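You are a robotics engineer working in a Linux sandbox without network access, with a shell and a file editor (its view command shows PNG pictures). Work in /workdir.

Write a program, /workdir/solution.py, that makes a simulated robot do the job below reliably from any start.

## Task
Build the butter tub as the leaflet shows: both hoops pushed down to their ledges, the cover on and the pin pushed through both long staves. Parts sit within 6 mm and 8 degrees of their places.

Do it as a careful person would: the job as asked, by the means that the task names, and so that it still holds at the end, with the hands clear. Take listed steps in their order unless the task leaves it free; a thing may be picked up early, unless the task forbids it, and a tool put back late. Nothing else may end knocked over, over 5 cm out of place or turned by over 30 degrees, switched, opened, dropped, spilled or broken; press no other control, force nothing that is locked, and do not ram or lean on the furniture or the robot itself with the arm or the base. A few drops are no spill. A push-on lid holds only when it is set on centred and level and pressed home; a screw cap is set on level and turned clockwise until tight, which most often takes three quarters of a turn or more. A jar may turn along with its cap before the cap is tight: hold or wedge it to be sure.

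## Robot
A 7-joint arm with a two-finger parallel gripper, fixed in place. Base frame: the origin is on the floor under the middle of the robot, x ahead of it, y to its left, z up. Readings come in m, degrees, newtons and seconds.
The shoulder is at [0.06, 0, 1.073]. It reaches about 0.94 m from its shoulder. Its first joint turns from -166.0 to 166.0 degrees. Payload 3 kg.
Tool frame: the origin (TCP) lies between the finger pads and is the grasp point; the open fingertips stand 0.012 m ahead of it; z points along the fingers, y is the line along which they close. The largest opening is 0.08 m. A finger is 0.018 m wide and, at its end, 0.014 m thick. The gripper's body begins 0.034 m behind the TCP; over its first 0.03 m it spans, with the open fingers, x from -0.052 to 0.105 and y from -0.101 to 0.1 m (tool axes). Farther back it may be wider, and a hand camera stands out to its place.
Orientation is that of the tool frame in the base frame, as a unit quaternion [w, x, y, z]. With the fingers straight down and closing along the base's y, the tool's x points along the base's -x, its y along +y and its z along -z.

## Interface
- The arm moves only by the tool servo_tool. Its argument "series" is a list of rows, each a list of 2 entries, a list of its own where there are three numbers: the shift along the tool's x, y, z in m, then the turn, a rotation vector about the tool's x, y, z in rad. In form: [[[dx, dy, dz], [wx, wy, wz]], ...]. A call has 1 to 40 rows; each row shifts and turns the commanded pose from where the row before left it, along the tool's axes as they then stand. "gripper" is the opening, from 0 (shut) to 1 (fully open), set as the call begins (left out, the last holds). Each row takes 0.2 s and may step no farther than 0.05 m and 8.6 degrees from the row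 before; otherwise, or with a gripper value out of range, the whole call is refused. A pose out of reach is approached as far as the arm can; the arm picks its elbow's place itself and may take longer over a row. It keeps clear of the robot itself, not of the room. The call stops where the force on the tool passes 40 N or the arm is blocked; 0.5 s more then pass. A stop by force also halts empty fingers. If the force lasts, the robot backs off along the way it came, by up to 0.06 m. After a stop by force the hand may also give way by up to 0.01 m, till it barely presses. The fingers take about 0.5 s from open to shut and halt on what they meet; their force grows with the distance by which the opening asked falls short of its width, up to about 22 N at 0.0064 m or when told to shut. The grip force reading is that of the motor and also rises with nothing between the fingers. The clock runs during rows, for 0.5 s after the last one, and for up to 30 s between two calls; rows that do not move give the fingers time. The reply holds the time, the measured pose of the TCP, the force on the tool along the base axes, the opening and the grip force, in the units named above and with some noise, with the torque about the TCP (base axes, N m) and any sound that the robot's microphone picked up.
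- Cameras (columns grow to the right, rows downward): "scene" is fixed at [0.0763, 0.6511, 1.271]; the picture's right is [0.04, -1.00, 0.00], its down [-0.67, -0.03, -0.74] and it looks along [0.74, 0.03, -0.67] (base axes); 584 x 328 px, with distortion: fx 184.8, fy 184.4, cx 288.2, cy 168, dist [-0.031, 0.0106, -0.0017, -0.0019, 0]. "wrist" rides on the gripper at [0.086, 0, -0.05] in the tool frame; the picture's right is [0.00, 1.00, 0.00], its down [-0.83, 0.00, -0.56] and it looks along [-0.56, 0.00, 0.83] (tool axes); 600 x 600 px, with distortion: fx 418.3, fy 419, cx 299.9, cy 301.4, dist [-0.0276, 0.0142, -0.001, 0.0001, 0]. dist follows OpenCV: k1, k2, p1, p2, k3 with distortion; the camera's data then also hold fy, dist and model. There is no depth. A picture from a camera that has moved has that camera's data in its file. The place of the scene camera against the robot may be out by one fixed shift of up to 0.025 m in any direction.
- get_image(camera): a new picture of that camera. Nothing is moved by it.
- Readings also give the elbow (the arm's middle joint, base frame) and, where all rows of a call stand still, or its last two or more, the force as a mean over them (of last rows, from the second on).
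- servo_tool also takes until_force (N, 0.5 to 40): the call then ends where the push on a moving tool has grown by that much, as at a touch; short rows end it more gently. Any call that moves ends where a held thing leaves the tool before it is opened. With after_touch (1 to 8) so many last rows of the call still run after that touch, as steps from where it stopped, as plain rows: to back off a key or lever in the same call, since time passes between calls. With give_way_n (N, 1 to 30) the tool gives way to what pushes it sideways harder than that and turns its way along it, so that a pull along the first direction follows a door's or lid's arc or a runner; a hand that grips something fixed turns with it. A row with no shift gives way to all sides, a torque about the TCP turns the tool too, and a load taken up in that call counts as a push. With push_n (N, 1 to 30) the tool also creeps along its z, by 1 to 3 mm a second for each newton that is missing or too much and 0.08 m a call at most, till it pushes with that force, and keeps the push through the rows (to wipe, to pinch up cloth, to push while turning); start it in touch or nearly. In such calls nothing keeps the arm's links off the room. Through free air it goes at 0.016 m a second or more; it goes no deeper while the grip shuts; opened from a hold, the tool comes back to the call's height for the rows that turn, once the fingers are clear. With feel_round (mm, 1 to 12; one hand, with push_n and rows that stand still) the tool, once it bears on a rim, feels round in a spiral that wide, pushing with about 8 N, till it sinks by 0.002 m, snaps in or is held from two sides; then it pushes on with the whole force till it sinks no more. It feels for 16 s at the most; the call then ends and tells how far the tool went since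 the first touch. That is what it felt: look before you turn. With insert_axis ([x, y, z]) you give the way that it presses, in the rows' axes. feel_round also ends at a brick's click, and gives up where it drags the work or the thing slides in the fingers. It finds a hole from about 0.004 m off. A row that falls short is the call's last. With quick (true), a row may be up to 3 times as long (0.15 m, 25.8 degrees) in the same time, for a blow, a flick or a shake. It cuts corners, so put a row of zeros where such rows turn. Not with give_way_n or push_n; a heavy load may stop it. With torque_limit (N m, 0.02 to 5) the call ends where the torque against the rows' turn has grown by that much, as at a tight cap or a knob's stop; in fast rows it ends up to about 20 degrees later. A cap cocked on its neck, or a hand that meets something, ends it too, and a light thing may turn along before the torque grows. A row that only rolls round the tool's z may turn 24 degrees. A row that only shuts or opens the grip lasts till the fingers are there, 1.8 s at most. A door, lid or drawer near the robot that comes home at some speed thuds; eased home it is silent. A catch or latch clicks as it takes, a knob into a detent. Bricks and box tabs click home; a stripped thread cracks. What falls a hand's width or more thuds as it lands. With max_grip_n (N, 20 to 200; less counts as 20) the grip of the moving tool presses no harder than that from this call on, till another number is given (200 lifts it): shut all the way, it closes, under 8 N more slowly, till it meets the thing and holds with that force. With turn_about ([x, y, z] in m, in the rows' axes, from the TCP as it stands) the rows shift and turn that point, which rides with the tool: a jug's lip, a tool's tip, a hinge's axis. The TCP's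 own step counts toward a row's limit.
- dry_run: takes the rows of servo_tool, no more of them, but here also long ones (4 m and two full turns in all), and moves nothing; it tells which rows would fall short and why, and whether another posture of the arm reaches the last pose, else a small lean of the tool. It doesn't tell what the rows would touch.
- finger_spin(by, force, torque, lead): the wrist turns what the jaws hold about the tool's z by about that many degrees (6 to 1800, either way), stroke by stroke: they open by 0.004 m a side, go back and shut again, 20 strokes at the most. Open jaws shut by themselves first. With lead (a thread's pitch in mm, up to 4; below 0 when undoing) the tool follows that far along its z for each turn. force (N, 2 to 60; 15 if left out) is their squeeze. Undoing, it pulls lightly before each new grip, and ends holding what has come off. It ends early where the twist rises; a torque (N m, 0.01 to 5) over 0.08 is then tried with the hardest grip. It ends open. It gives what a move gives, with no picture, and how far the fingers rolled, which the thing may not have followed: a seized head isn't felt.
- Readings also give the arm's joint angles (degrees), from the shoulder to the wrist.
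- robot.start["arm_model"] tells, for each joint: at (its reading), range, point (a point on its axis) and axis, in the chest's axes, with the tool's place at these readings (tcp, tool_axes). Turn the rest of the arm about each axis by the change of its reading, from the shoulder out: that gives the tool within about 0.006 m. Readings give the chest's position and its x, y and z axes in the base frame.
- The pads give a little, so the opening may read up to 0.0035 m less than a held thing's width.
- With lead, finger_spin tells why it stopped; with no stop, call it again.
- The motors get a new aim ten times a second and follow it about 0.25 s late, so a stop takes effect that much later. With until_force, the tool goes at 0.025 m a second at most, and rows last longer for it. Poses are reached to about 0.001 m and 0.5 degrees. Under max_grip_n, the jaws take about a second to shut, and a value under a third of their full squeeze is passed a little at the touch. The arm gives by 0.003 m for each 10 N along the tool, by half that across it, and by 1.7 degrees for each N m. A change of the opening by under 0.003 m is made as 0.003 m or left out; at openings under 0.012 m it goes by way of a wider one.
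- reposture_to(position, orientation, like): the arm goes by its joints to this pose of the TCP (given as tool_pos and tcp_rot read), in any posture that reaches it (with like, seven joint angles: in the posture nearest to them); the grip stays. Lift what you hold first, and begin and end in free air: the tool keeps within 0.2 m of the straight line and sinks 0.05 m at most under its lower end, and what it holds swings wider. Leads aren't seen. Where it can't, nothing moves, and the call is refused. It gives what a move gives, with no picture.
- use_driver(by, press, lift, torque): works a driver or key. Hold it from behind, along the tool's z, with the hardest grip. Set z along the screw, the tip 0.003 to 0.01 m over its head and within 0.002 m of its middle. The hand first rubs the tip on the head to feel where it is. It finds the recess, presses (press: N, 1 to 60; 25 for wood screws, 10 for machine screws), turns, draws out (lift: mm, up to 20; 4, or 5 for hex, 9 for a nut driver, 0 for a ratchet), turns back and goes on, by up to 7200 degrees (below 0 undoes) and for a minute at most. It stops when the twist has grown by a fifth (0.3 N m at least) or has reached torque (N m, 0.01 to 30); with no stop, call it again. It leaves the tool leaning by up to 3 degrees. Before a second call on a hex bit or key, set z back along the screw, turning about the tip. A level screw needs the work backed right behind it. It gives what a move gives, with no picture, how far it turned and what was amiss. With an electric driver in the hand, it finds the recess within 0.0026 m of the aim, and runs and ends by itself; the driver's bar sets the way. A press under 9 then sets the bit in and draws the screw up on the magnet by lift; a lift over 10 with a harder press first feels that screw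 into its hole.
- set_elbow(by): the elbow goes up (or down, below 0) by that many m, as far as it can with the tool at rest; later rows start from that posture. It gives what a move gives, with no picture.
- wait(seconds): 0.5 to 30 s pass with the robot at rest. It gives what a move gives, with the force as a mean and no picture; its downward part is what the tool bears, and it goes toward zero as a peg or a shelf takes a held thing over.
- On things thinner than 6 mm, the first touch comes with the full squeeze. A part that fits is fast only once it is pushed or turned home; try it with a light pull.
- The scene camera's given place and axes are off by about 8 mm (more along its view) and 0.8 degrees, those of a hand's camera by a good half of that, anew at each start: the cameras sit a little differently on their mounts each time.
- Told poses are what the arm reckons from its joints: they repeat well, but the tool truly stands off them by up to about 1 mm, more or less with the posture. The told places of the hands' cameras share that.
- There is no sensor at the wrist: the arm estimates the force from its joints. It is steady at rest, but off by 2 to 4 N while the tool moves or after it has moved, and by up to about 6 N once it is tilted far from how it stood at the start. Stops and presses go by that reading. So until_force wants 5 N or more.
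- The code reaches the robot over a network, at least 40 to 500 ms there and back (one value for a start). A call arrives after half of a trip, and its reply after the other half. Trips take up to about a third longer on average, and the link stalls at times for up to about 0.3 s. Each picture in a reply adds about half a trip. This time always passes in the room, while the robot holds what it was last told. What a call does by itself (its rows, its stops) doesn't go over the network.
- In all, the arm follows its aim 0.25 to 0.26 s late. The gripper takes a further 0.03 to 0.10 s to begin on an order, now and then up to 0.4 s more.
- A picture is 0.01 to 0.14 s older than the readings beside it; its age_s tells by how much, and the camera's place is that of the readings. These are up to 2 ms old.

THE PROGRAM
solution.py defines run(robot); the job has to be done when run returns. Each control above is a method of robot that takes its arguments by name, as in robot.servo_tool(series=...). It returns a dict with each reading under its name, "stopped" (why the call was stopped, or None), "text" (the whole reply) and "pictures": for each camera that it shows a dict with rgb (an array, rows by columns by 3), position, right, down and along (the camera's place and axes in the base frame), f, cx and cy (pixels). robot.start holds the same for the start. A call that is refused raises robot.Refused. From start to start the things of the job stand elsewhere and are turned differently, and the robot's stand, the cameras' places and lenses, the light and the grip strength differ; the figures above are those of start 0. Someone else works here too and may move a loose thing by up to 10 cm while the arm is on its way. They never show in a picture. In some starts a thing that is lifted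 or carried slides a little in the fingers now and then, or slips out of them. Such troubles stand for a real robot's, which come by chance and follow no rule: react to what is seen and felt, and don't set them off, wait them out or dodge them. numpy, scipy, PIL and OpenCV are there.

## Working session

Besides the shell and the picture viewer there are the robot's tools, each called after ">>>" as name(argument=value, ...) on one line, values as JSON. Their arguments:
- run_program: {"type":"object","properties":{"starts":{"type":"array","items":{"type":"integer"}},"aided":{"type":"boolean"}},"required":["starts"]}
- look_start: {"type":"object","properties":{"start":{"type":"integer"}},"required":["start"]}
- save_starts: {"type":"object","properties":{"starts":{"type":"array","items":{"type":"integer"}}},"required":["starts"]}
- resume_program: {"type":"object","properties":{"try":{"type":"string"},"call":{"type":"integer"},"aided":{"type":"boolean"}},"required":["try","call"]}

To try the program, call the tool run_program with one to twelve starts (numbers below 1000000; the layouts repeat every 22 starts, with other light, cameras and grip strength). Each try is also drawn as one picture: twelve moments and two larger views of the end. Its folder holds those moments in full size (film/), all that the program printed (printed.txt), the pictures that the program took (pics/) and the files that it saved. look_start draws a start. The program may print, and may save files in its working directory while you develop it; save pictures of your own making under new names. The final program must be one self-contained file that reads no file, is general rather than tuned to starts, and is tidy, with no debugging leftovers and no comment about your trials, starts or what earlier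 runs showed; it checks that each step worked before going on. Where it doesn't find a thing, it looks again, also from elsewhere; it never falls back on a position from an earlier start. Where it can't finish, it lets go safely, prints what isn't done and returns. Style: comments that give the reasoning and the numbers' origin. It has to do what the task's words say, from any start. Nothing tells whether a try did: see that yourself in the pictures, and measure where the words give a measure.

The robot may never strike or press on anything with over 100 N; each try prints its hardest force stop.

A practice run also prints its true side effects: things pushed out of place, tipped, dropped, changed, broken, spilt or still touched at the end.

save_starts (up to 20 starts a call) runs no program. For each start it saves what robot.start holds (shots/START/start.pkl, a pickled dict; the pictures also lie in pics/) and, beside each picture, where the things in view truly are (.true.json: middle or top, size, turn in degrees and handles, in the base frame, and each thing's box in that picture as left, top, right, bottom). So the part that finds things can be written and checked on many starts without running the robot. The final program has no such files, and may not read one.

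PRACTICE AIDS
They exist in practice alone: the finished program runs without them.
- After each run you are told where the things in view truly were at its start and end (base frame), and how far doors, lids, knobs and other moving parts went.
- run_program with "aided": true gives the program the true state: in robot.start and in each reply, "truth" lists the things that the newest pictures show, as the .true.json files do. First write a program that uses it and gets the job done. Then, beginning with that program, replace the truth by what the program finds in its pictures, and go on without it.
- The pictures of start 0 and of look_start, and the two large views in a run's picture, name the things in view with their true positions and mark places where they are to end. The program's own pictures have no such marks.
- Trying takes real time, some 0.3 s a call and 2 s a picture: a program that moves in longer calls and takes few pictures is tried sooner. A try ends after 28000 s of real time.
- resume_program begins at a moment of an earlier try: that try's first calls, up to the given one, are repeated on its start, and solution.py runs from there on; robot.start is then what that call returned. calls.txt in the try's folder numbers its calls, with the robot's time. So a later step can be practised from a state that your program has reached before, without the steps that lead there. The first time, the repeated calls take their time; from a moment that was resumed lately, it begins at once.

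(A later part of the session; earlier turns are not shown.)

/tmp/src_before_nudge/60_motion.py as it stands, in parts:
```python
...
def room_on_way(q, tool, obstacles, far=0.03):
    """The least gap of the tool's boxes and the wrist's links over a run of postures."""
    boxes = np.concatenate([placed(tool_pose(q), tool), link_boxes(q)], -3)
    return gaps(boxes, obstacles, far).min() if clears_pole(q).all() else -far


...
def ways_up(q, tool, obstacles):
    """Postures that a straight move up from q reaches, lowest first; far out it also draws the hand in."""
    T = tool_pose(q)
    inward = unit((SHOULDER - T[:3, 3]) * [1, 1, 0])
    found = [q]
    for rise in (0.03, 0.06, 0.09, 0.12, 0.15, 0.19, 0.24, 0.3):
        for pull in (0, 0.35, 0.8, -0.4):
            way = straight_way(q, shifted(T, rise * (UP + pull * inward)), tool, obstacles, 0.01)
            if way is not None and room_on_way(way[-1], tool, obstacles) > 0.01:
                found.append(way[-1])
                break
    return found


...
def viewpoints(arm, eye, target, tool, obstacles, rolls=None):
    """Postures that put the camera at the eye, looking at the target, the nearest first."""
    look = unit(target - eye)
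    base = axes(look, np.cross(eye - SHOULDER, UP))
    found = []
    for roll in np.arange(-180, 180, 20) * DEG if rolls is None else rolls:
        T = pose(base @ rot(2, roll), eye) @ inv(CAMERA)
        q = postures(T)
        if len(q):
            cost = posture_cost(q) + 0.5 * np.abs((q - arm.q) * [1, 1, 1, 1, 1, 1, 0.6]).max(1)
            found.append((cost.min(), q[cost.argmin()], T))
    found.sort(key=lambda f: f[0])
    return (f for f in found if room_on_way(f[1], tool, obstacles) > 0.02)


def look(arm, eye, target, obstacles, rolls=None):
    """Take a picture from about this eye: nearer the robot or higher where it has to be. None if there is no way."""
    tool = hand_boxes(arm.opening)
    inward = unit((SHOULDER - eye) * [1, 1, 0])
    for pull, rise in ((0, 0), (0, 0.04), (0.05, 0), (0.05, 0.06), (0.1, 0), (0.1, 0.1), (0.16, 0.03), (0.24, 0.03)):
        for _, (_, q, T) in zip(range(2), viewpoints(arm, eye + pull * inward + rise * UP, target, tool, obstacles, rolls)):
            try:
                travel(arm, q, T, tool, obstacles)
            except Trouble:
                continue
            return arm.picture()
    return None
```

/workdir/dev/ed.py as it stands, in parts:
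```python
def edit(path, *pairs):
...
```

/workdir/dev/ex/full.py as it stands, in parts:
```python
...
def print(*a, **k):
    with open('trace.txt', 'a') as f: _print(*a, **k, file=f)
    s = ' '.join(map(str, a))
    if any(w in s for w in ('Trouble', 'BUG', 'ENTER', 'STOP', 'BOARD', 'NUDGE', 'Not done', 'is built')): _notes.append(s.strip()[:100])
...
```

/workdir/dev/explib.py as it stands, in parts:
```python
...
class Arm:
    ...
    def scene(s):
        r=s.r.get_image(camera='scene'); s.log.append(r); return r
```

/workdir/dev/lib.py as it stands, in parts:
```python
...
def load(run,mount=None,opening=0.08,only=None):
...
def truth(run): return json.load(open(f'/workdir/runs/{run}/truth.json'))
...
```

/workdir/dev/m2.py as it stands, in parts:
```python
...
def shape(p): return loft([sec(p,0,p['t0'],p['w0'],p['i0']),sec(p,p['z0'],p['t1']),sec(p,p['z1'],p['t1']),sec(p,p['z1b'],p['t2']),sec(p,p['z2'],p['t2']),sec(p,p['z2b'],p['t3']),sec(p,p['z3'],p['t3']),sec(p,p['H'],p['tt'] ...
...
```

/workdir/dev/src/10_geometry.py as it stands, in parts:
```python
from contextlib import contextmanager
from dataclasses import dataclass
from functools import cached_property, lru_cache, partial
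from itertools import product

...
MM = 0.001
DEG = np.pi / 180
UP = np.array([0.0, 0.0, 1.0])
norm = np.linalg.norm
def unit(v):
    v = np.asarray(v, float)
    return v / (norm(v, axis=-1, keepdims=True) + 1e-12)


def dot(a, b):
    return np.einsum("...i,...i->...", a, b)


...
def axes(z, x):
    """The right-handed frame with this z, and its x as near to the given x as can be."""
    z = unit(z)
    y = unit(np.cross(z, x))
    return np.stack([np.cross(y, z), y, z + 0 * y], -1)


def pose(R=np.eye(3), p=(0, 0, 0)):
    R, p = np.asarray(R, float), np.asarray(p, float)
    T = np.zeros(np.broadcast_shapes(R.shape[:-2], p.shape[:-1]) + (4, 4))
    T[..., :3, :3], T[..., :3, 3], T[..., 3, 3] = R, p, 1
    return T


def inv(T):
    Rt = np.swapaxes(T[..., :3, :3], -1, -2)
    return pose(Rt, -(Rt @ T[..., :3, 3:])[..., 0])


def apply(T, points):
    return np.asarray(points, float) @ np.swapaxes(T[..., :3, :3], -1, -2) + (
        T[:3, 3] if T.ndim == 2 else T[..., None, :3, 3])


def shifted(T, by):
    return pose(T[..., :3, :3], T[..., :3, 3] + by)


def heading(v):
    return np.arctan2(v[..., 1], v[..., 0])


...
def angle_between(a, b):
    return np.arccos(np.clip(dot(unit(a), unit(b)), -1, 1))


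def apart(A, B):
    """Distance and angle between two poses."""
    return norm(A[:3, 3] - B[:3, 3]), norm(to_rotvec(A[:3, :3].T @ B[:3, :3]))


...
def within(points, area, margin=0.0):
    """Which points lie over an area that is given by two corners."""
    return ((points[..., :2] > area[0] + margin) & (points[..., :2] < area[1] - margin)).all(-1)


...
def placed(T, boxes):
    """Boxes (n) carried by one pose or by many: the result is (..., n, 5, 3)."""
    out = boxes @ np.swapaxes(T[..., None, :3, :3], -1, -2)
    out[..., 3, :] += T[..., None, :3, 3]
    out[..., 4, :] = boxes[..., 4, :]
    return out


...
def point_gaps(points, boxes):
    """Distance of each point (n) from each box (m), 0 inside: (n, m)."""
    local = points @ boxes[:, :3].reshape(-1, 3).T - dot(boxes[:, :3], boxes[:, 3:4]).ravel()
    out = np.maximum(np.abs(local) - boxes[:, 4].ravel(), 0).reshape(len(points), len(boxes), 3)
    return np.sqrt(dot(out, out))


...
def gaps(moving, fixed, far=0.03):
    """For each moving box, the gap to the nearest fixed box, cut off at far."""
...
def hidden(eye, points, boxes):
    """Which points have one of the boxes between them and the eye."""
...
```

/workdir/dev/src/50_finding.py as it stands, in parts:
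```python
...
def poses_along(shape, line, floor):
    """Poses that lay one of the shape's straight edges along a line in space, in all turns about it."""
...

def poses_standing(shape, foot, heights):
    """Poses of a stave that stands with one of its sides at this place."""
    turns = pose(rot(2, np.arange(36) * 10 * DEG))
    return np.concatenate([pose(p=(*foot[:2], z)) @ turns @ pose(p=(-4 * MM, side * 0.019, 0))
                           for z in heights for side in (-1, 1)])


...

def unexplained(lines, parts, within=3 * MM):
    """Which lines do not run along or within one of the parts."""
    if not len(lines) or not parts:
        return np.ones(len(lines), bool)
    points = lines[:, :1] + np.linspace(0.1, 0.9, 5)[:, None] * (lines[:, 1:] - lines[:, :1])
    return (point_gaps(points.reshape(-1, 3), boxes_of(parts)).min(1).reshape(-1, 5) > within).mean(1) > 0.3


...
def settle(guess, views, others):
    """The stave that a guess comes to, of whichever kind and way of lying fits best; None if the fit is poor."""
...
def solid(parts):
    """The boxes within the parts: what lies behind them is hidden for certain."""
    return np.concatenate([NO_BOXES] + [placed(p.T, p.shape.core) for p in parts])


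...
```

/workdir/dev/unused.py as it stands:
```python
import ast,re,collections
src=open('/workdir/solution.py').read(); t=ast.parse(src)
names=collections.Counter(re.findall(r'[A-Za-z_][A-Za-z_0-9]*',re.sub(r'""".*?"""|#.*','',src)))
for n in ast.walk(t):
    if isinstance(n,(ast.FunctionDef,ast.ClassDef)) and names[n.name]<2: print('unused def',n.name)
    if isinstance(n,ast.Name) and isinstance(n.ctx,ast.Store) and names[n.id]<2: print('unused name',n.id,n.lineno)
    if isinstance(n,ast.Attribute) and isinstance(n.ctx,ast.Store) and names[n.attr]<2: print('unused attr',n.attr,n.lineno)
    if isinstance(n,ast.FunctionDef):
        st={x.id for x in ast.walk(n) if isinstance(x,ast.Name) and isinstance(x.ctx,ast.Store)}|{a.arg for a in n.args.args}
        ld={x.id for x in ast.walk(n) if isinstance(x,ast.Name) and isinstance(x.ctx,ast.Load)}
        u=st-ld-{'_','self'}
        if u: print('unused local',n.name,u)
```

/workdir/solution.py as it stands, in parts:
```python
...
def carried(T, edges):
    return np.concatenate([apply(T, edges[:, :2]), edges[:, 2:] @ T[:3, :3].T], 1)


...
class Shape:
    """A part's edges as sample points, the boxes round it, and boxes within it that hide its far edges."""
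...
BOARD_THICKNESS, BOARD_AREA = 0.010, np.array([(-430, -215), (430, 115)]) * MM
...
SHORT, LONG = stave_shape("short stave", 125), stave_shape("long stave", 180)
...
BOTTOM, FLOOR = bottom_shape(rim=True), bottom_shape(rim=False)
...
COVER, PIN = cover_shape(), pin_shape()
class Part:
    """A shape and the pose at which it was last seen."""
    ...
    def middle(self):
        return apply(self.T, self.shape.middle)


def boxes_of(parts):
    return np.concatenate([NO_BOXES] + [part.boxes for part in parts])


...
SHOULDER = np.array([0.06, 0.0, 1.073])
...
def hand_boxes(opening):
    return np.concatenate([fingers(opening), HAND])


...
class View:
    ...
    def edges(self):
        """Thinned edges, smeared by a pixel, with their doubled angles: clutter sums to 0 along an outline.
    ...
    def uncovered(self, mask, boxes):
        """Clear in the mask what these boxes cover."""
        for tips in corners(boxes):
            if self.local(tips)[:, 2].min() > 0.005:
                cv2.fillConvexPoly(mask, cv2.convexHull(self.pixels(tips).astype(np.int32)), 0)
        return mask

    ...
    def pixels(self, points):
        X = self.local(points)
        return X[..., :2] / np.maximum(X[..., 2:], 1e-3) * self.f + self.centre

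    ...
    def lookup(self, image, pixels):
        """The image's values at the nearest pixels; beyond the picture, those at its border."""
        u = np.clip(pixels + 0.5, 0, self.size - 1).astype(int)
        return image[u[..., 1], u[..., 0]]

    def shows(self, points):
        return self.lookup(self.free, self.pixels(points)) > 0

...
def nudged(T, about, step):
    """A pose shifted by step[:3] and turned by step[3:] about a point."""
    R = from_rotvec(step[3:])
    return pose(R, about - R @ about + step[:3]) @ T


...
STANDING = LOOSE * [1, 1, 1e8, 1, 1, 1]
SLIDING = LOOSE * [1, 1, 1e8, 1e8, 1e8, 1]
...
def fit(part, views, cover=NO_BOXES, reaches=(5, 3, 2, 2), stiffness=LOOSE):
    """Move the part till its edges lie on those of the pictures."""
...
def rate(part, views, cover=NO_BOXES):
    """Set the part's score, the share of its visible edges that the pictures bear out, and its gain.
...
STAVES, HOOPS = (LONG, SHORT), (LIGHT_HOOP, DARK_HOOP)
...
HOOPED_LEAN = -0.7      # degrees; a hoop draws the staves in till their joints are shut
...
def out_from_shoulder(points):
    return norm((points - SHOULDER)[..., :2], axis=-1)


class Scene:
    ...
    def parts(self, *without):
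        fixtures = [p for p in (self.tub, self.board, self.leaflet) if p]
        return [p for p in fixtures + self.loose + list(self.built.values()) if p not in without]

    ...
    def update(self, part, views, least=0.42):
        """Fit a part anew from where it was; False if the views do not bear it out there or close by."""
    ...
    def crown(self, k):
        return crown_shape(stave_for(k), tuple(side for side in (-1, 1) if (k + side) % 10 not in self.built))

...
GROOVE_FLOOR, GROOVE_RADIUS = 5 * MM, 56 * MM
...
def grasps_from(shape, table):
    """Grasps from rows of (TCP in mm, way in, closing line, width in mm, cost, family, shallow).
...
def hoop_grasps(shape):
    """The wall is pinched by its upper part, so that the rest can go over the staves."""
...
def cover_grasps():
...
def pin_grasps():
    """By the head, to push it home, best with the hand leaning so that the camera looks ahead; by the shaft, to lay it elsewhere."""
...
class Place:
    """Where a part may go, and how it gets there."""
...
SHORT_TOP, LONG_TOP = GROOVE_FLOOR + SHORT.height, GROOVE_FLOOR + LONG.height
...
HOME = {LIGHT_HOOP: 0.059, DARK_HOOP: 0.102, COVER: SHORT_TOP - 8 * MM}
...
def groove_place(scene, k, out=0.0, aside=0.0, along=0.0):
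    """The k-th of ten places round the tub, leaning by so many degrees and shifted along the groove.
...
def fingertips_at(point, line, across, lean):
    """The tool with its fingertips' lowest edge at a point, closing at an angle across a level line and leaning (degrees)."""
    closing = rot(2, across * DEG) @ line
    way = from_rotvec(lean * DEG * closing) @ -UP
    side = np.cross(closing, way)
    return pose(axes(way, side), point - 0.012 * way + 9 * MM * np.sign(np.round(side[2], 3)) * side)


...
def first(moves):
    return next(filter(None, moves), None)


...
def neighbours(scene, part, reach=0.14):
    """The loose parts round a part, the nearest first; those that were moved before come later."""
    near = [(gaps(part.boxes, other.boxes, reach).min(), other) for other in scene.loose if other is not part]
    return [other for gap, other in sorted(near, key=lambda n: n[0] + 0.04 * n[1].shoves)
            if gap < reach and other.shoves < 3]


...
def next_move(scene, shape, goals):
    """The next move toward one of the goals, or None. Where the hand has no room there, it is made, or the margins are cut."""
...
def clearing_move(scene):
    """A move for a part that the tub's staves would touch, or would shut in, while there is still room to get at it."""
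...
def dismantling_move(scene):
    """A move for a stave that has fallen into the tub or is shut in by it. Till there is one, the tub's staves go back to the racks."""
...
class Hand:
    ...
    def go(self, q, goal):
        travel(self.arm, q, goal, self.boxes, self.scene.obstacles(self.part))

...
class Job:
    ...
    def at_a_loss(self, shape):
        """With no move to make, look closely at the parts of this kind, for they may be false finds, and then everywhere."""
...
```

View /workdir/runs/054_start306/film.png

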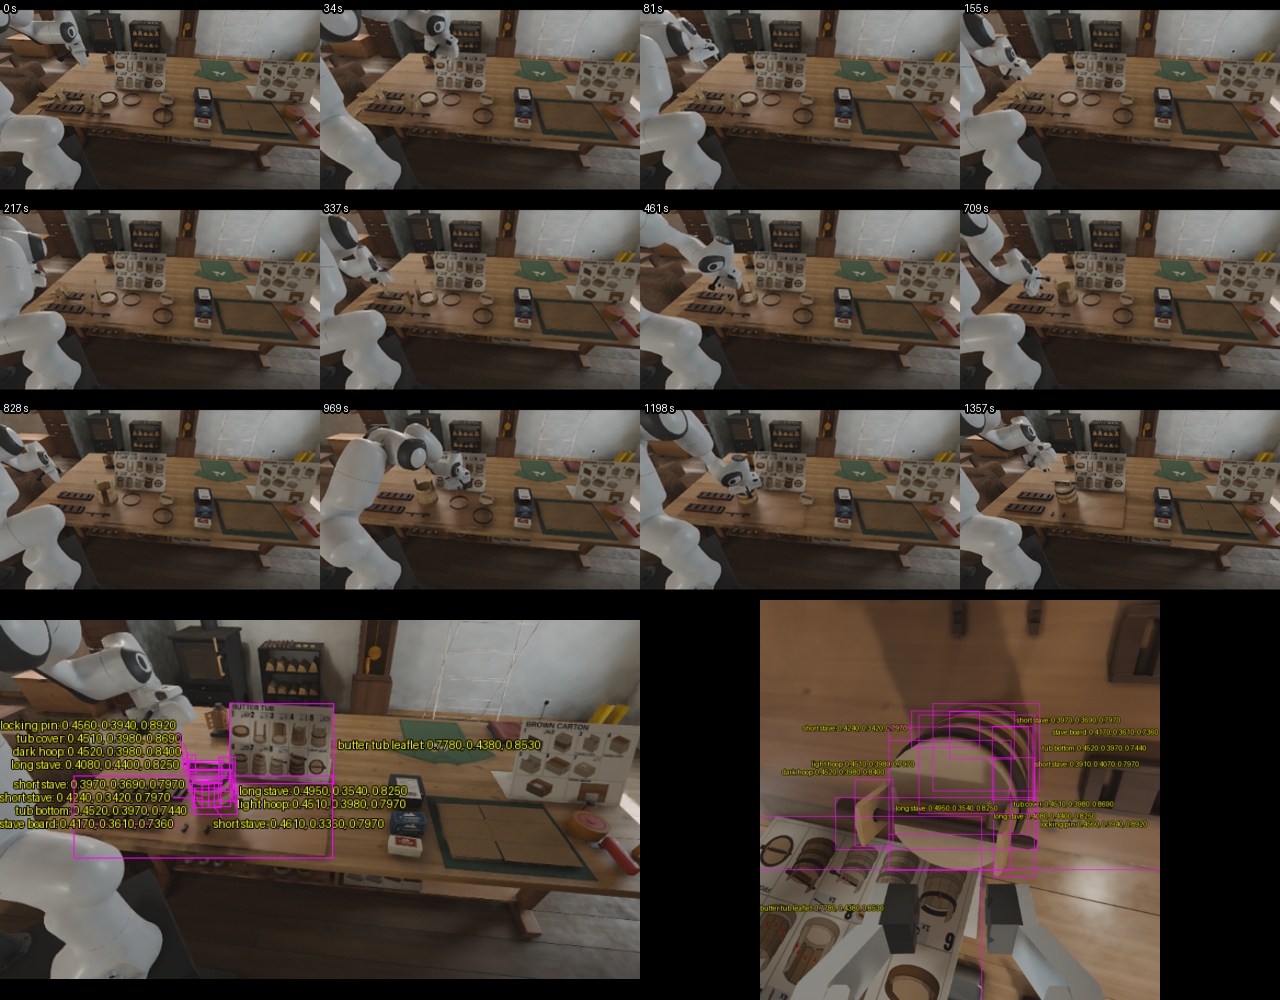

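```bash
cd /workdir/dev; python -m black --version; python -m autopep8 --version; python -m yapf --version; awk 'length($0)>120 {print FILENAME":"FNR": "$0}' src/*.py; ls ../runs/054_start306 | grep -v cp_; python -c "
import json;t=json.load(open('/workdir/runs/054_start306/truth.json'));print(t.keys() if isinstance(t,dict) else len(t)); print(json.dumps(t)[-2500:])"
```

```text
src/20_parts.py:108:             ((11.5, 21.2, 5), (7.5, 20, 95)), ((11.5, 21.2, 5), (4, 19, height)), ((5.2, 19.2, 98), (5.2, 19.2, height))]
src/20_parts.py:120:     shows = np.where(at_side, np.isin(np.sign(y[:, 0]), free_sides) & (z.min(1) > 0.05) | (z.max(1) > 0.13), z.min(1) > 0.119)
src/30_arm.py:61:     return np.array([F[:, 2 - k % 2] for k, F in enumerate(frames)]), np.array([SHOULDER] * 3 + [elbow, wrist, wrist, tcp])
src/40_vision.py:179:     merit = ((middle > step[:, 2:]) & (middle >= step[:, :-2])) * np.log1p(middle ** 2 / 4) * np.exp(-1.4 * (s / reach) ** 2)
src/40_vision.py:259:     pairs = np.array([[(z, side * (r - 2.2)), (z, side * (r + 3.5))] for side in (-1, 1) for z, r in zip(heights, radii)]
src/40_vision.py:268:         shown = view.shows(points).all(2) & ~hidden(view.eye, points[:, :, 0].reshape(-1, 3), cover).reshape(len(poses), -1)
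src/40_vision.py:277:     Shown is the length of those edges. The gain is the length of edge found less half the length missed, in pixels. It serves to
src/40_vision.py:332:             by_arm = -np.c_[own, np.cross(view.local(points), own), dot(np.cross(spin, points[:, None] - pivots), g[:, None])]
src/50_finding.py:260:     """The stave that fits best where the guess lies, in any way of lying, and also of the other kind with one end in common."""
src/50_finding.py:280:                   lambda: lay(BOARD, RACK_HEIGHT * MM, views, tub.middle, 0.5, [tub.T[2, 3]], np.arange(180) * 2 * DEG, 12)):
src/50_finding.py:293:     for T in (nudged(part.T, part.middle, np.r_[0, 0, 0, yaw * UP]) for yaw in np.unique(np.linspace(-turn, turn, turns))):
src/50_finding.py:325:             seeds = [poses_along(shape, line, floor) for line in lines] + [poses_standing(shape, foot, stands) for foot in feet]
src/50_finding.py:327:                 seeds = [poses[gaps(placed(poses, shape.core), fixed, 0).min(1) > -2.5 * MM] for poses in filter(len, seeds)]
src/50_finding.py:347:     y, z = np.meshgrid((-9, -3, 3, 9), [h for h in np.r_[14:46:6, 63:90:6, 106:146:6] if h * MM < stave.shape.height - 0.01])
src/50_finding.py:381:     page = box((min(left, right - 420) - 8, max(right, left + 420) + 8), (depth / MM - 5, depth / MM + 150), (foot - 20, foot + 310))
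src/50_finding.py:411:     """The parts whose images may be blanked out in a search: all but the board and the leaflet, which lie behind others."""
src/50_finding.py:440:         trials = [shifted(level, z * MM * UP) for z in (-10, -4, 0, 6)] + [shifted(level, -2 * MM * UP) @ tip for tip in tips]
src/50_finding.py:452:         shown = view.lookup(view.uncovered(view.free.copy(), without), pixels) * np.float32(norm(view.eye - grid, axis=2) ** -3)
src/50_finding.py:481:     fits = [fit(Part(PIN, slid), views, cover, (3, 2, 2)) for slid in slid_poses(Part(PIN, T), views, 0.05, 8 * DEG, 9, 4)]
src/60_motion.py:135:     over = [np.array([heading(chain(q)[3] - SHOULDER), -10 * DEG, 0, 95 * DEG, 0, 85 * DEG, q[6]]) for q in (start, goal)]
src/60_motion.py:186:         for _, (_, q, T) in zip(range(2), viewpoints(arm, eye + pull * inward + rise * UP, target, tool, obstacles, rolls)):
src/70_scene.py:147:         """The hand could run into a stave that stands unseen, so missing ones are sought first, most where odd edges show."""
src/70_scene.py:159:         real = (np.abs(spots[:, :2] - (-0.05, 0)) < (0.7, 0.35)).all(1) & ~(within(spots, BOARD_AREA) & (spots[:, 2] > 0.195))
src/70_scene.py:202:         # Staves that have settled in the groove may turn that fit by 2 degrees, so the floor counts more while it shows.
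src/70_scene.py:210:                 fits = [rate(fit(Part(self.crown(k), groove_place(self, k, lean).T), views, cover, (5, 3, 2), SLIDING), views, cover)
src/70_scene.py:261:         """Three pictures from above, which show the tops of all the staves; once there are hoops, more from the side."""
src/70_scene.py:294:         merit += 0.4 * np.abs(ways @ part.T[:3, 0]) * (part.shape in STAVES) - 8 * np.maximum(0, out_from_shoulder(eyes) - 0.7)
src/70_scene.py:297:             spread = np.min([angle_between(ways, v.eye - part.middle) for v in views] + [np.full(len(ways), 45 * DEG)], 0)
src/70_scene.py:311:         """The height of what an upright stave stands on. Its steps look alike, so pictures alone may miss it by 3 mm."""
src/70_scene.py:316:         height = self.floor + BOARD_THICKNESS * within(apply(inv(self.board.T), foot), BOARD_AREA) + GROOVE_FLOOR * in_tub
src/70_scene.py:333:             return rate(fit(Part(part.shape, shifted(T, (stand - T[2, 3]) * UP)), views, cover, reaches, STANDING), views, cover)
src/70_scene.py:358:         edges = [carried(own @ p.T, (self.crown(name) if p.shape in STAVES else p.shape).edges) for name, p in parts.items()
src/70_scene.py:360:         return Part(Shape("tub", edges + [BOTTOM.edges], BOTTOM.boxes, placed(own, solid([self.tub, *parts.values()]))), self.tub.T)
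src/70_scene.py:365:         A single view, half filled by the held part, can only follow a shift of up to 3 mm; several find the tub farther off.
src/70_scene.py:402:             racks = max([racks] + [attempt(T) for T in slid_poses(unmoved, views, 0.026, 3 * DEG)], key=lambda p: p.gain)
src/70_scene.py:414:         close = [v for v in self.views if norm(v.eye - part.middle) < 0.28 and angle_between(v.T[:3, 2], part.middle - v.eye) < 15 * DEG]
src/80_grasps.py:39:     The camera may be on either side; it should see the part's length, and not from too near, so that a slip can be measured.
src/80_grasps.py:62:     for family, ((z, x, width), angle, side) in enumerate(product(spots, (0, 20, 35, 44, 52, 60, 70, 80, 90, 102, 115), (1, -1))):
src/80_grasps.py:115:     """By the head, to push it home, best with the hand leaning so that the camera looks ahead; by the shaft, to lay it elsewhere."""
src/80_grasps.py:117:     for family, ((z, width), angle) in enumerate(product(((160, 19.8), (125, 10), (90, 10), (55, 10)), (45, 52, 60, 75, 90, 110, 130))):
src/80_grasps.py:122:             table.append((tcp, way, (0, 1, 0), width, 0.9 * np.exp(-bite / 3) + 0.008 * abs(angle - 50), family, bite < 7))
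src/80_grasps.py:133:     return grasps_from(shape, cover_grasps() if shape is COVER else pin_grasps() if shape is PIN else hoop_grasps(shape))
src/82_places.py:7: LEANS, TURNS = (0, 18, -18, 25, -25, 32, -32, 44, -44), sorted(range(0, 360, 15), key=lambda a: (a % 45 > 0, a % 90, a % 180))
src/82_places.py:36:     return [groove_place(scene, k, 0.7, 0, along)] + ([groove_place(scene, k, 2, away, along)] if away and len(offsets) < 2 else [])
src/82_places.py:40:     """Where a hoop, the cover or the pin is let go. The tub slides before the arm feels a level push, so their way in is watched."""
src/82_places.py:46:         # The tip meets them 143 and 27 mm before that. The hand looks just past each, so that a miss hardly moves the tub.
src/82_places.py:49:         return [Place(scene.tub, pose(axes(back, -UP), near - 0.1435 * back), [d * MM * back for d in (11, 21, 40, 85, 125, 137, 158)],
src/82_places.py:55:         # From above, its flats would catch on the long staves, which leave them under 1 mm. So it comes from the side, 6 mm over
src/82_places.py:59:         ways = [[over + R @ (0, side * y * MM, z * MM) for y, z in ((0, 0), (42, 0), (68, 0), (68, 30))] for side in (-1, 1)]
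src/82_places.py:69:     """A posture over a hoop and the tool's poses down to its ledge, from the first of these sides that has room; or None.
src/82_places.py:102:         there = norm(T[:2, 3]) < 0.012 and HOME[shape] - 0.01 < T[2, 3] < LONG_TOP - 0.005 and T[2, 2] > np.cos(20 * DEG)
src/82_places.py:123:     places = [Place(scene.board, pose(rot(2, turn), (x * MM, y * MM, 0)) @ pose(p=(-7 * MM, 0, 0)), [0.045 * UP], 1.0, beyond=MM)
src/82_places.py:177:     Each is the run of motions on its way, the pose in which the part should come to lie, and whether it sinks on the way.
src/82_places.py:191:     # It has to end with its middle well on the board, or wholly on the table. One that lies across the board's edge may stay so.
src/82_places.py:220:     cost = (norm(steps[live], axis=1) / 0.1 + np.abs(turns[live]) / (50 * DEG) + 0.15 * lags[live] + 0.5 * (room < 2 * MM).sum(1)
src/82_places.py:228:     """The tool with its fingertips' lowest edge at a point, closing at an angle across a level line and leaning (degrees)."""
src/82_places.py:285:     """Straight, level pushes that take a part from among its neighbours, the best first. How it then lies is seen afterwards."""
src/82_places.py:287:     ways = level_dir(np.r_[np.arange(0, 360, 22.5) * DEG + heading(board.T[:3, 0]), heading(part.T[:3, 2]) + (0, np.pi)])
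src/82_places.py:291:     standing = np.concatenate([scene.clutter, boxes_of(p for p in others if p is scene.tub or p.middle[2] > scene.floor + 0.05)])
src/82_places.py:292:     for own, fixed, enough, give in ((shape.core, solid(others), MM, 1.5 * MM), (shape.boxes, standing, 8 * MM, 0.5 * MM)):
src/82_places.py:311:     tools = [fingertips_at(part.middle + (rear @ way).min() * way + (rear[:, 2].max() - depth * MM) * UP, way, across, lean)
src/82_places.py:319:             if q is not None and gaps(placed(shifted(path[0], np.outer((0.01, 0.02, 0.04), UP)), hand_boxes(0.0)), part.boxes).min() > MM:
src/84_plans.py:6:     """A part to be carried by a plan (the holds to take it and to set it down), slid by a run of motions, or pushed by a step."""
src/84_plans.py:78:     """The best push for a lying part. It is less sure in its outcome than a slide, but also moves a part that is wedged."""
src/84_plans.py:192:     """The next move toward one of the goals, or None. Where the hand has no room there, it is made, or the margins are cut."""
src/84_plans.py:201:             return first(set_aside(scene, other, scene.tub.middle, has_room) for other in neighbours(scene, scene.tub, 0.2))
src/84_plans.py:233:     """A move for a stave that has fallen into the tub or is shut in by it. Till there is one, the tub's staves go back to the racks."""
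src/84_plans.py:237:             return (set_aside(scene, part, middle) or part.stuck and slide(scene, part, partial(carry, scene, part, None))
src/86_hand.py:26:         merits = [-np.inf if way is None else room_on_way(way[-1], tool, obstacles) + 3 * room_on_way(way, tool, obstacles)
src/86_hand.py:31:         """A last look, for someone may have moved the part meanwhile. Gives the small motion by which its pose changed."""
src/86_hand.py:81:         if apart(inv(gripped), inv(self.grip))[0] > 6 * MM and point_gaps(arm.T[None, :3, 3], part.boxes).min() > 3 * MM:
src/86_hand.py:93:         cover = np.concatenate([placed(arm.T, grown(fingers(arm.opening + MM), -0.5 * MM)), solid(self.scene.built.values())])
src/86_hand.py:165:         """Lead the held part to this pose in the place's frame. If it does not get there, lead it out again and give False."""
src/86_hand.py:175:                 # It binds. Drawn out again, it might take the tub along, so it gets a firmer push and is left to settle.
src/86_hand.py:244:         """Push a hoop down from one of these sides. Gives how far over its ledge it stays, or None if there is no way."""
src/86_hand.py:324:                           (30, 20, 14, 9, 6, 4, 3, 2, 2)) for roll in (0, -7, 7, -14, 14, -21, 21) for along in (0, -2.5, 2.5)]
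src/90_job.py:11:         """Make a planned move from what a close look shows. Gives the place that the part went to, if it was carried."""
src/90_job.py:27:         """With no move to make, look closely at the parts of this kind, for they may be false finds, and then everywhere."""
src/90_job.py:61:         if doubtful or not all(scene.update(scene.built[shape], views) for shape in (COVER, PIN) if shape in scene.built):
src/90_job.py:80:         move = clearing_move(scene) or dismantling_move(scene) or next_move(scene, shape, goals) or self.at_a_loss(shape)
src/90_job.py:99:         """A hoop that is pushed on one side locks, so it is pushed from four sides in turn, till it is felt on its ledge on all."""
calls.txt
film
film.png
held.pkl
pics
printed.txt
q.txt
solution.py
trace.txt
truth.txt
python3.13: No module named black
python3.13: No module named autopep8
python3.13: No module named yapf
Traceback (most recent call last):
  File "<string>", line 2, in <module>
    import json;t=json.load(open('/workdir/runs/054_start306/truth.json'));print(t.keys() if isinstance(t,dict) else len(t)); print(json.dumps(t)[-2500:])
                            ~~~~^^^^^^^^^^^^^^^^^^^^^^^^^^^^^^^^^^^^^^^^^
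FileNotFoundError: [Errno 2] No such file or directory: '/workdir/runs/054_start306/truth.json'
```

```bash
cd /workdir/dev; cp -r src src_054; cp ../solution.py before_tidy.py; cat > e1.py <<'EOF'
import glob
def br(f,n,*marks):
    """break line n before each mark, aligning with the innermost open bracket"""
    R.setdefault(f,{})[n]=('br',marks)
def to(f,n,text,count=1): R.setdefault(f,{})[n]=('to',text,count)
R={}
br('20',108,'((5.2, 19.2, 98)')
br('20',120,'z.min(1) > 0.119')
to('30',61,'''    spin = np.array([F[:, 2 - k % 2] for k, F in enumerate(frames)])
    return spin, np.array([SHOULDER] * 3 + [elbow, wrist, wrist, tcp])''')
to('40',179,'''    crest = (middle > step[:, 2:]) & (middle >= step[:, :-2])
    merit = crest * np.log1p(middle ** 2 / 4) * np.exp(-1.4 * (s / reach) ** 2)''')
to('40',259,'''    sides = [[(z, side * (r - 2.2)), (z, side * (r + 3.5))] for side in (-1, 1) for z, r in zip(heights, radii)]
    ends = [[(4, 0), (-5, 0)], [(168, 0), (179, 0)], [(149, 8), (138, 9.5)], [(149, -8), (138, -9.5)]]
    pairs = np.array(sides + ends) * MM''',2)
to('40',268,'''        covered = hidden(view.eye, points[:, :, 0].reshape(-1, 3), cover).reshape(len(poses), -1)
        shown = view.shows(points).all(2) & ~covered''')
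to('40',277,'''    Shown is the length of those edges. The gain is the length of edge found less half the length missed, in pixels.
    It serves to compare rival poses, so edges that run together in a picture count once.''',2)
br('40',332,'dot(np.cross(spin')
to('50',260,'''    """The stave that fits best where the guess lies: in any way of lying, or of the other kind with one end kept."""''')
br('50',280,'np.arange(180)')
to('50',293,'''    for yaw in np.unique(np.linspace(-turn, turn, turns)):
        T = nudged(part.T, part.middle, np.r_[0, 0, 0, yaw * UP])''')
to('50',325,'''            seeds = [poses_along(shape, line, floor) for line in lines]
            seeds += [poses_standing(foot, stands) for foot in feet]''')
br('50',327,'for poses in')
to('50',347,'''    heights = [h for h in np.r_[14:46:6, 63:90:6, 106:146:6] if h * MM < stave.shape.height - 0.01]
    y, z = np.meshgrid((-9, -3, 3, 9), heights)''')
br('50',381,'(depth / MM - 5')
to('50',411,'''    """The parts that a search may blank out: all but the board and the leaflet, which lie behind others."""''')
to('50',440,'''        trials = [shifted(level, z * MM * UP) for z in (-10, -4, 0, 6)]
        trials += [shifted(level, -2 * MM * UP) @ tip for tip in tips]''')
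to('50',452,'''        weight = np.float32(norm(view.eye - grid, axis=2) ** -3)
        shown = view.lookup(view.uncovered(view.free.copy(), without), pixels) * weight''')
br('50',481,'for slid in')
br('60',135,'for q in')
to('60',186,'''        options = viewpoints(arm, eye + nearer * inward + rise * UP, target, tool, obstacles, rolls)
        for _, q, T in islice(options, 2):''')
to('70',147,'''        """The hand could run into a stave that stands unseen, so the missing are sought first where odd edges show."""''')
to('70',159,'''        too_high = within(spots, BOARD_AREA) & (spots[:, 2] > 0.195)
        real = (np.abs(spots[:, :2] - (-0.05, 0)) < (0.7, 0.35)).all(1) & ~too_high''')
to('70',202,'''        # Staves that have settled in the groove may turn that fit by 2 degrees, so the floor counts while it shows.''')
to('70',210,'''                guesses = [Part(self.crown(k), groove_place(self, k, lean).T)
                           for lean in ([HOOPED_LEAN] if self.pushed else (0, 2, -2, -4, -6, -8))]
                fits = [rate(fit(guess, views, cover, (5, 3, 2), SLIDING), views, cover) for guess in guesses]''',2)
to('70',261,'''        """Three pictures from above, which show the tops of all the staves; with hoops on, more from the side."""''')
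to('70',294,'''        facing = np.abs(ways @ part.T[:3, 0]) * (part.shape in STAVES)
        merit += 0.4 * facing - 8 * np.maximum(0, out_from_shoulder(eyes) - 0.7)''')
to('70',297,'''            angles = [angle_between(ways, v.eye - part.middle) for v in views]
            spread = np.min(angles + [np.full(len(ways), 45 * DEG)], 0)''')
to('70',311,'''        """The height of what an upright stave stands on. Its steps look alike, so pictures may miss it by 3 mm."""''')
to('70',316,'''        on_board = within(apply(inv(self.board.T), foot), BOARD_AREA)
        height = self.floor + BOARD_THICKNESS * on_board + GROOVE_FLOOR * in_tub''')
to('70',333,'''            standing = Part(part.shape, shifted(T, (stand - T[2, 3]) * UP))
            return rate(fit(standing, views, cover, reaches, STANDING), views, cover)''')
to('70',358,'''        edges = [carried(own @ p.T, (self.crown(name) if p.shape in STAVES else p.shape).edges)
                 for name, p in parts.items() if p.shape is not SHORT or COVER not in parts]''',2)
to('70',360,'''        core = placed(own, solid([self.tub, *parts.values()]))
        return Part(Shape("tub", edges + [BOTTOM.edges], BOTTOM.boxes, core), self.tub.T)''')
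to('70',365,'''        A single view, half filled by the held part, can only follow a shift of up to 3 mm; several reach farther.''')
br('70',402,'key=lambda')
br('70',414,'if norm(v.eye')
to('80',39,'''    The camera may be on either side. To measure a slip, it should see the part's length, and not from too near.''')
to('80',62,'''    angles = (0, 20, 35, 44, 52, 60, 70, 80, 90, 102, 115)
    for family, ((z, x, width), angle, side) in enumerate(product(spots, angles, (1, -1))):''')
to('80',115,'''    """By the head, to push it home, best leaning so that the camera looks ahead; by the shaft, to lay it elsewhere."""''')
to('80',117,'''    spots, angles = ((160, 19.8), (125, 10), (90, 10), (55, 10)), (45, 52, 60, 75, 90, 110, 130)
    for family, ((z, width), angle) in enumerate(product(spots, angles)):''')
to('80',122,'''            cost = 0.9 * np.exp(-bite / 3) + 0.008 * abs(angle - 50)
            table.append((tcp, way, (0, 1, 0), width, cost, family, bite < 7))''')
to('80',133,'''    table = cover_grasps() if shape is COVER else pin_grasps() if shape is PIN else hoop_grasps(shape)
    return grasps_from(shape, table)''')
to('82',7,'''LEANS = (0, 18, -18, 25, -25, 32, -32, 44, -44)
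TURNS = sorted(range(0, 360, 15), key=lambda a: (a % 45 > 0, a % 90, a % 180))''')
to('82',36,'''    leaning = [groove_place(scene, k, 2, away, along)] if away and len(offsets) < 2 else []
    return [groove_place(scene, k, 0.7, 0, along)] + leaning''')
to('82',40,'''    """Where a hoop, the cover or the pin is let go.

    The tub slides before the arm feels a level push, so their way in is watched.
    """''')
to('82',45,'''        # Along the line between the two holes, till the head is 1.5 mm from the stave. The tip meets them
        # 143 and 27 mm before that. The hand looks just past each, so that a miss hardly moves the tub.''',2)
to('82',49,'''        way = [d * MM * back for d in (11, 21, 40, 85, 125, 137, 158)]
        return [Place(scene.tub, pose(axes(back, -UP), near - 0.1435 * back), way,''')
to('82',55,'''        # From above, its flats would catch on the long staves, which leave them under 1 mm. So it comes from
        # the side, 6 mm over the short staves, where its round rim leads it in. The flats meet the long staves
        # 51 mm before the middle. In a hand that leans by 30 degrees, too little of it shows to steer it there.''',3)
br('82',59,'for side in')
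to('82',69,'''    """A posture over a hoop and the tool's poses down to its ledge, from the first of these sides with room; or None.''')
to('82',102,'''        there = (norm(T[:2, 3]) < 0.012 and HOME[shape] - 0.01 < T[2, 3] < LONG_TOP - 0.005
                 and T[2, 2] > np.cos(20 * DEG))''')
br('82',123,'[0.045')
to('82',177,'''    Each is the run of motions on its way, the pose in which the part should come to lie, and whether it sinks.''')
to('82',191,'''    # It has to end with its middle well on the board, or wholly on the table.
    # One that lies across the board's edge may stay so.''')
br('82',220,'+ 0.5 * (room')
to('82',228,'''    """The tool with its fingertips' lowest edge at a point, closing across a level line and leaning (in degrees)."""''')
to('82',285,'''    """Straight, level pushes that take a part from among its neighbours, the best first."""''')
br('82',287,'heading(part.T')
to('82',291,'''    tall = boxes_of(p for p in others if p is scene.tub or p.middle[2] > scene.floor + 0.05)
    standing = np.concatenate([scene.clutter, tall])''')
br('82',292,'(shape.boxes')
to('82',311,'''    hindmost = part.middle + (rear @ way).min() * way
    tools = [fingertips_at(hindmost + (rear[:, 2].max() - depth * MM) * UP, way, across, lean)''')
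to('82',319,'''            descent = shifted(path[0], np.outer((0.01, 0.02, 0.04), UP))
            if q is not None and gaps(placed(descent, hand_boxes(0.0)), part.boxes).min() > MM:''')
to('84',6,'''    """A part to be carried by a plan (the holds to take it and to set it down), slid by motions or pushed by a step."""''')
to('84',78,'''    """The best push for a lying part. It is less sure than a slide, but also moves a part that is wedged."""''')
to('84',192,'''    """The next move toward one of the goals, or None. If the hand has no room there, it is made, or margins are cut."""''')
br('84',201,'for other in')
to('84',233,'''    """A move for a stave that has fallen into the tub or is shut in by it.

    Till there is one, the tub's staves go back to the racks.
    """''')
br('84',237,'or part.stuck and')
to('86',26,'''        merits = [-np.inf if way is None
                  else room_on_way(way[-1], tool, obstacles) + 3 * room_on_way(way, tool, obstacles) for way in ways]''',2)
to('86',31,'''        """A last look, for someone may have moved the part meanwhile. Gives the small change in its pose."""''')
to('86',81,'''        slid = apart(inv(gripped), inv(self.grip))[0]
        if slid > 6 * MM and point_gaps(arm.T[None, :3, 3], part.boxes).min() > 3 * MM:''')
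br('86',93,'solid(self')
to('86',165,'''        """Lead the held part to this pose in the place's frame. If it does not get there, lead it out: False."""''')
to('86',175,'''                # It binds. Drawn out again, it might take the tub along, so it gets a firmer push and may settle.''')
to('86',244,'''        """Push a hoop down from one of these sides. Gives how far over its ledge it stays; None if there is no way."""''')
br('86',324,'for roll in')
to('90',11,'''        """Make a planned move from what a close look shows. Gives the place that a carried part went to."""''')
to('90',27,'''        """With no move to make, look closely at the parts of this kind, which may be false finds, then everywhere."""''')
to('90',61,'''        on_top = [scene.built[shape] for shape in (COVER, PIN) if shape in scene.built]
        if doubtful or not all(scene.update(part, views) for part in on_top):''')
to('90',80,'''        move = (clearing_move(scene) or dismantling_move(scene) or next_move(scene, shape, goals)
                or self.at_a_loss(shape))''')
to('90',99,'''        """A hoop pushed on one side locks, so it is pushed from four in turn, till it is felt on its ledge on all."""''')
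def indent_at(text):
    stack=[]
    for line in text.split('\n'):
        for i,c in enumerate(line):
            if c in '([{': stack.append(i+1)
            elif c in ')]}' and stack: stack.pop()
    return stack[-1]
for f,edits in R.items():
    path=glob.glob(f'src/{f}_*.py')[0]; L=open(path).read().split('\n')
    for n in sorted(edits,reverse=True):
        e=edits[n]
        if e[0]=='to': L[n-1:n-1+e[2]]=e[1].split('\n')
        else:
            line=L[n-1]; i=line.index(e[1][0]); head=line[:i].rstrip()
            ctx='\n'.join(x for x in L[max(0,n-3):n-1] if '"""' not in x and '#' not in x)+'\n'+head
            L[n-1:n]=[head,' '*indent_at(ctx)+line[i:]]
    open(path,'w').write('\n'.join(L))
from ed import edit
edit('src/10_geometry.py',('from itertools import product','from itertools import islice, product'),
('from contextlib import','''"""Builds the butter tub as its leaflet shows: staves, light hoop, dark hoop, cover, pin.

The hand camera is calibrated on the tub's bottom and the racks, and every part is found by fitting
its outline to pictures from several sides. Then one move at a time is planned against boxes round all
that was seen: a part goes to its place, or first to a rack's slot for a new grip, or is slid clear of
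its neighbours. Each move is checked by sight and by touch; if it fails, the scene is looked at anew.
"""

from contextlib import'''))
edit('src/50_finding.py',('def poses_standing(shape, foot','def poses_standing(foot'),
('def unexplained(lines, parts, within=3 * MM)','def unexplained(lines, parts, margin)'),('reshape(-1, 5) > within)','reshape(-1, 5) > margin)'))
edit('src/60_motion.py',('''    look = unit(target - eye)
    base = axes(look, np''','''    base = axes(unit(target - eye), np'''),
('for pull in (0, 0.35, 0.8, -0.4)','for nearer in (0, 0.35, 0.8, -0.4)'),('(UP + pull * inward)','(UP + nearer * inward)'),
('for pull, rise in ((0, 0), (0, 0.04), (0.05, 0), (0.05, 0.06), (0.1, 0), (0.1, 0.1), (0.16, 0.03), (0.24, 0.03)):',
 'for nearer, rise in ((0, 0), (0, 0.04), (0.05, 0), (0.05, 0.06), (0.1, 0), (0.1, 0.1), (0.16, 0.03), (0.24, 0.03)):'))
EOF
python e1.py; python build.py; diff -r src_054 src; awk 'length($0)>120 {print FILENAME":"FNR": "$0}' src/*.py; python unused.py; grep -n "unexplained(" src/*
```

```text
diff -r src_054/10_geometry.py src/10_geometry.py
0a1,8
> """Builds the butter tub as its leaflet shows: staves, light hoop, dark hoop, cover, pin.
> 
> The hand camera is calibrated on the tub's bottom and the racks, and every part is found by fitting
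> its outline to pictures from several sides. Then one move at a time is planned against boxes round all
> that was seen: a part goes to its place, or first to a rack's slot for a new grip, or is slid clear of
> its neighbours. Each move is checked by sight and by touch; if it fails, the scene is looked at anew.
> """
> 
4c12
< from itertools import product
---
> from itertools import islice, product
diff -r src_054/20_parts.py src/20_parts.py
108c108,109
<             ((11.5, 21.2, 5), (7.5, 20, 95)), ((11.5, 21.2, 5), (4, 19, height)), ((5.2, 19.2, 98), (5.2, 19.2, height))]
---
>             ((11.5, 21.2, 5), (7.5, 20, 95)), ((11.5, 21.2, 5), (4, 19, height)),
>             ((5.2, 19.2, 98), (5.2, 19.2, height))]
120c121,122
<     shows = np.where(at_side, np.isin(np.sign(y[:, 0]), free_sides) & (z.min(1) > 0.05) | (z.max(1) > 0.13), z.min(1) > 0.119)
---
>     shows = np.where(at_side, np.isin(np.sign(y[:, 0]), free_sides) & (z.min(1) > 0.05) | (z.max(1) > 0.13),
>                      z.min(1) > 0.119)
diff -r src_054/30_arm.py src/30_arm.py
61c61,62
<     return np.array([F[:, 2 - k % 2] for k, F in enumerate(frames)]), np.array([SHOULDER] * 3 + [elbow, wrist, wrist, tcp])
---
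>     spin = np.array([F[:, 2 - k % 2] for k, F in enumerate(frames)])
>     return spin, np.array([SHOULDER] * 3 + [elbow, wrist, wrist, tcp])
diff -r src_054/40_vision.py src/40_vision.py
179c179,180
<     merit = ((middle > step[:, 2:]) & (middle >= step[:, :-2])) * np.log1p(middle ** 2 / 4) * np.exp(-1.4 * (s / reach) ** 2)
---
>     crest = (middle > step[:, 2:]) & (middle >= step[:, :-2])
>     merit = crest * np.log1p(middle ** 2 / 4) * np.exp(-1.4 * (s / reach) ** 2)
259,260c260,262
<     pairs = np.array([[(z, side * (r - 2.2)), (z, side * (r + 3.5))] for side in (-1, 1) for z, r in zip(heights, radii)]
<                      + [[(4, 0), (-5, 0)], [(168, 0), (179, 0)], [(149, 8), (138, 9.5)], [(149, -8), (138, -9.5)]]) * MM
---
>     sides = [[(z, side * (r - 2.2)), (z, side * (r + 3.5))] for side in (-1, 1) for z, r in zip(heights, radii)]
>     ends = [[(4, 0), (-5, 0)], [(168, 0), (179, 0)], [(149, 8), (138, 9.5)], [(149, -8), (138, -9.5)]]
>     pairs = np.array(sides + ends) * MM
268c270,271
<         shown = view.shows(points).all(2) & ~hidden(view.eye, points[:, :, 0].reshape(-1, 3), cover).reshape(len(poses), -1)
---
>         covered = hidden(view.eye, points[:, :, 0].reshape(-1, 3), cover).reshape(len(poses), -1)
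>         shown = view.shows(points).all(2) & ~covered
277,278c280,281
<     Shown is the length of those edges. The gain is the length of edge found less half the length missed, in pixels. It serves to
<     compare rival poses, so edges that run together in a picture count once.
---
>     Shown is the length of those edges. The gain is the length of edge found less half the length missed, in pixels.
>     It serves to compare rival poses, so edges that run together in a picture count once.
332c335,336
<             by_arm = -np.c_[own, np.cross(view.local(points), own), dot(np.cross(spin, points[:, None] - pivots), g[:, None])]
---
>             by_arm = -np.c_[own, np.cross(view.local(points), own),
>                             dot(np.cross(spin, points[:, None] - pivots), g[:, None])]
diff -r src_054/50_finding.py src/50_finding.py
217c217
< def poses_standing(shape, foot, heights):
---
> def poses_standing(foot, heights):
260c260
<     """The stave that fits best where the guess lies, in any way of lying, and also of the other kind with one end in common."""
---
>     """The stave that fits best where the guess lies: in any way of lying, or of the other kind with one end kept."""
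280c280,281
<                   lambda: lay(BOARD, RACK_HEIGHT * MM, views, tub.middle, 0.5, [tub.T[2, 3]], np.arange(180) * 2 * DEG, 12)):
---
>                   lambda: lay(BOARD, RACK_HEIGHT * MM, views, tub.middle, 0.5, [tub.T[2, 3]],
>                               np.arange(180) * 2 * DEG, 12)):
293c294,295
<     for T in (nudged(part.T, part.middle, np.r_[0, 0, 0, yaw * UP]) for yaw in np.unique(np.linspace(-turn, turn, turns))):
---
>     for yaw in np.unique(np.linspace(-turn, turn, turns)):
>         T = nudged(part.T, part.middle, np.r_[0, 0, 0, yaw * UP])
300c302
< def unexplained(lines, parts, within=3 * MM):
---
> def unexplained(lines, parts, margin):
305c307
<     return (point_gaps(points.reshape(-1, 3), boxes_of(parts)).min(1).reshape(-1, 5) > within).mean(1) > 0.3
---
>     return (point_gaps(points.reshape(-1, 3), boxes_of(parts)).min(1).reshape(-1, 5) > margin).mean(1) > 0.3
325c327,328
<             seeds = [poses_along(shape, line, floor) for line in lines] + [poses_standing(shape, foot, stands) for foot in feet]
---
>             seeds = [poses_along(shape, line, floor) for line in lines]
>             seeds += [poses_standing(foot, stands) for foot in feet]
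327c330,331
<                 seeds = [poses[gaps(placed(poses, shape.core), fixed, 0).min(1) > -2.5 * MM] for poses in filter(len, seeds)]
---
>                 seeds = [poses[gaps(placed(poses, shape.core), fixed, 0).min(1) > -2.5 * MM]
>                          for poses in filter(len, seeds)]
347c351,352
<     y, z = np.meshgrid((-9, -3, 3, 9), [h for h in np.r_[14:46:6, 63:90:6, 106:146:6] if h * MM < stave.shape.height - 0.01])
---
>     heights = [h for h in np.r_[14:46:6, 63:90:6, 106:146:6] if h * MM < stave.shape.height - 0.01]
>     y, z = np.meshgrid((-9, -3, 3, 9), heights)
381c386,387
<     page = box((min(left, right - 420) - 8, max(right, left + 420) + 8), (depth / MM - 5, depth / MM + 150), (foot - 20, foot + 310))
---
>     page = box((min(left, right - 420) - 8, max(right, left + 420) + 8),
>                (depth / MM - 5, depth / MM + 150), (foot - 20, foot + 310))
411c417
<     """The parts whose images may be blanked out in a search: all but the board and the leaflet, which lie behind others."""
---
>     """The parts that a search may blank out: all but the board and the leaflet, which lie behind others."""
440c446,447
<         trials = [shifted(level, z * MM * UP) for z in (-10, -4, 0, 6)] + [shifted(level, -2 * MM * UP) @ tip for tip in tips]
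---
>         trials = [shifted(level, z * MM * UP) for z in (-10, -4, 0, 6)]
>         trials += [shifted(level, -2 * MM * UP) @ tip for tip in tips]
452c459,460
<         shown = view.lookup(view.uncovered(view.free.copy(), without), pixels) * np.float32(norm(view.eye - grid, axis=2) ** -3)
---
>         weight = np.float32(norm(view.eye - grid, axis=2) ** -3)
>         shown = view.lookup(view.uncovered(view.free.copy(), without), pixels) * weight
481c489,490
<     fits = [fit(Part(PIN, slid), views, cover, (3, 2, 2)) for slid in slid_poses(Part(PIN, T), views, 0.05, 8 * DEG, 9, 4)]
---
>     fits = [fit(Part(PIN, slid), views, cover, (3, 2, 2))
>             for slid in slid_poses(Part(PIN, T), views, 0.05, 8 * DEG, 9, 4)]
diff -r src_054/60_motion.py src/60_motion.py
115,116c115,116
<         for pull in (0, 0.35, 0.8, -0.4):
<             way = straight_way(q, shifted(T, rise * (UP + pull * inward)), tool, obstacles, 0.01)
---
>         for nearer in (0, 0.35, 0.8, -0.4):
>             way = straight_way(q, shifted(T, rise * (UP + nearer * inward)), tool, obstacles, 0.01)
135c135,136
<     over = [np.array([heading(chain(q)[3] - SHOULDER), -10 * DEG, 0, 95 * DEG, 0, 85 * DEG, q[6]]) for q in (start, goal)]
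---
>     over = [np.array([heading(chain(q)[3] - SHOULDER), -10 * DEG, 0, 95 * DEG, 0, 85 * DEG, q[6]])
>             for q in (start, goal)]
168,169c169
<     look = unit(target - eye)
<     base = axes(look, np.cross(eye - SHOULDER, UP))
---
>     base = axes(unit(target - eye), np.cross(eye - SHOULDER, UP))
185,186c185,187
<     for pull, rise in ((0, 0), (0, 0.04), (0.05, 0), (0.05, 0.06), (0.1, 0), (0.1, 0.1), (0.16, 0.03), (0.24, 0.03)):
<         for _, (_, q, T) in zip(range(2), viewpoints(arm, eye + pull * inward + rise * UP, target, tool, obstacles, rolls)):
---
>     for nearer, rise in ((0, 0), (0, 0.04), (0.05, 0), (0.05, 0.06), (0.1, 0), (0.1, 0.1), (0.16, 0.03), (0.24, 0.03)):
>         options = viewpoints(arm, eye + nearer * inward + rise * UP, target, tool, obstacles, rolls)
>         for _, q, T in islice(options, 2):
diff -r src_054/70_scene.py src/70_scene.py
147c147
<         """The hand could run into a stave that stands unseen, so missing ones are sought first, most where odd edges show."""
---
>         """The hand could run into a stave that stands unseen, so the missing are sought first where odd edges show."""
159c159,160
<         real = (np.abs(spots[:, :2] - (-0.05, 0)) < (0.7, 0.35)).all(1) & ~(within(spots, BOARD_AREA) & (spots[:, 2] > 0.195))
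---
>         too_high = within(spots, BOARD_AREA) & (spots[:, 2] > 0.195)
>         real = (np.abs(spots[:, :2] - (-0.05, 0)) < (0.7, 0.35)).all(1) & ~too_high
202c203
<         # Staves that have settled in the groove may turn that fit by 2 degrees, so the floor counts more while it shows.
---
>         # Staves that have settled in the groove may turn that fit by 2 degrees, so the floor counts while it shows.
210,211c211,213
<                 fits = [rate(fit(Part(self.crown(k), groove_place(self, k, lean).T), views, cover, (5, 3, 2), SLIDING), views, cover)
<                         for lean in ([HOOPED_LEAN] if self.pushed else (0, 2, -2, -4, -6, -8))]
---
>                 guesses = [Part(self.crown(k), groove_place(self, k, lean).T)
>                            for lean in ([HOOPED_LEAN] if self.pushed else (0, 2, -2, -4, -6, -8))]
>                 fits = [rate(fit(guess, views, cover, (5, 3, 2), SLIDING), views, cover) for guess in guesses]
261c263
<         """Three pictures from above, which show the tops of all the staves; once there are hoops, more from the side."""
---
>         """Three pictures from above, which show the tops of all the staves; with hoops on, more from the side."""
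294c296,297
<         merit += 0.4 * np.abs(ways @ part.T[:3, 0]) * (part.shape in STAVES) - 8 * np.maximum(0, out_from_shoulder(eyes) - 0.7)
---
>         facing = np.abs(ways @ part.T[:3, 0]) * (part.shape in STAVES)
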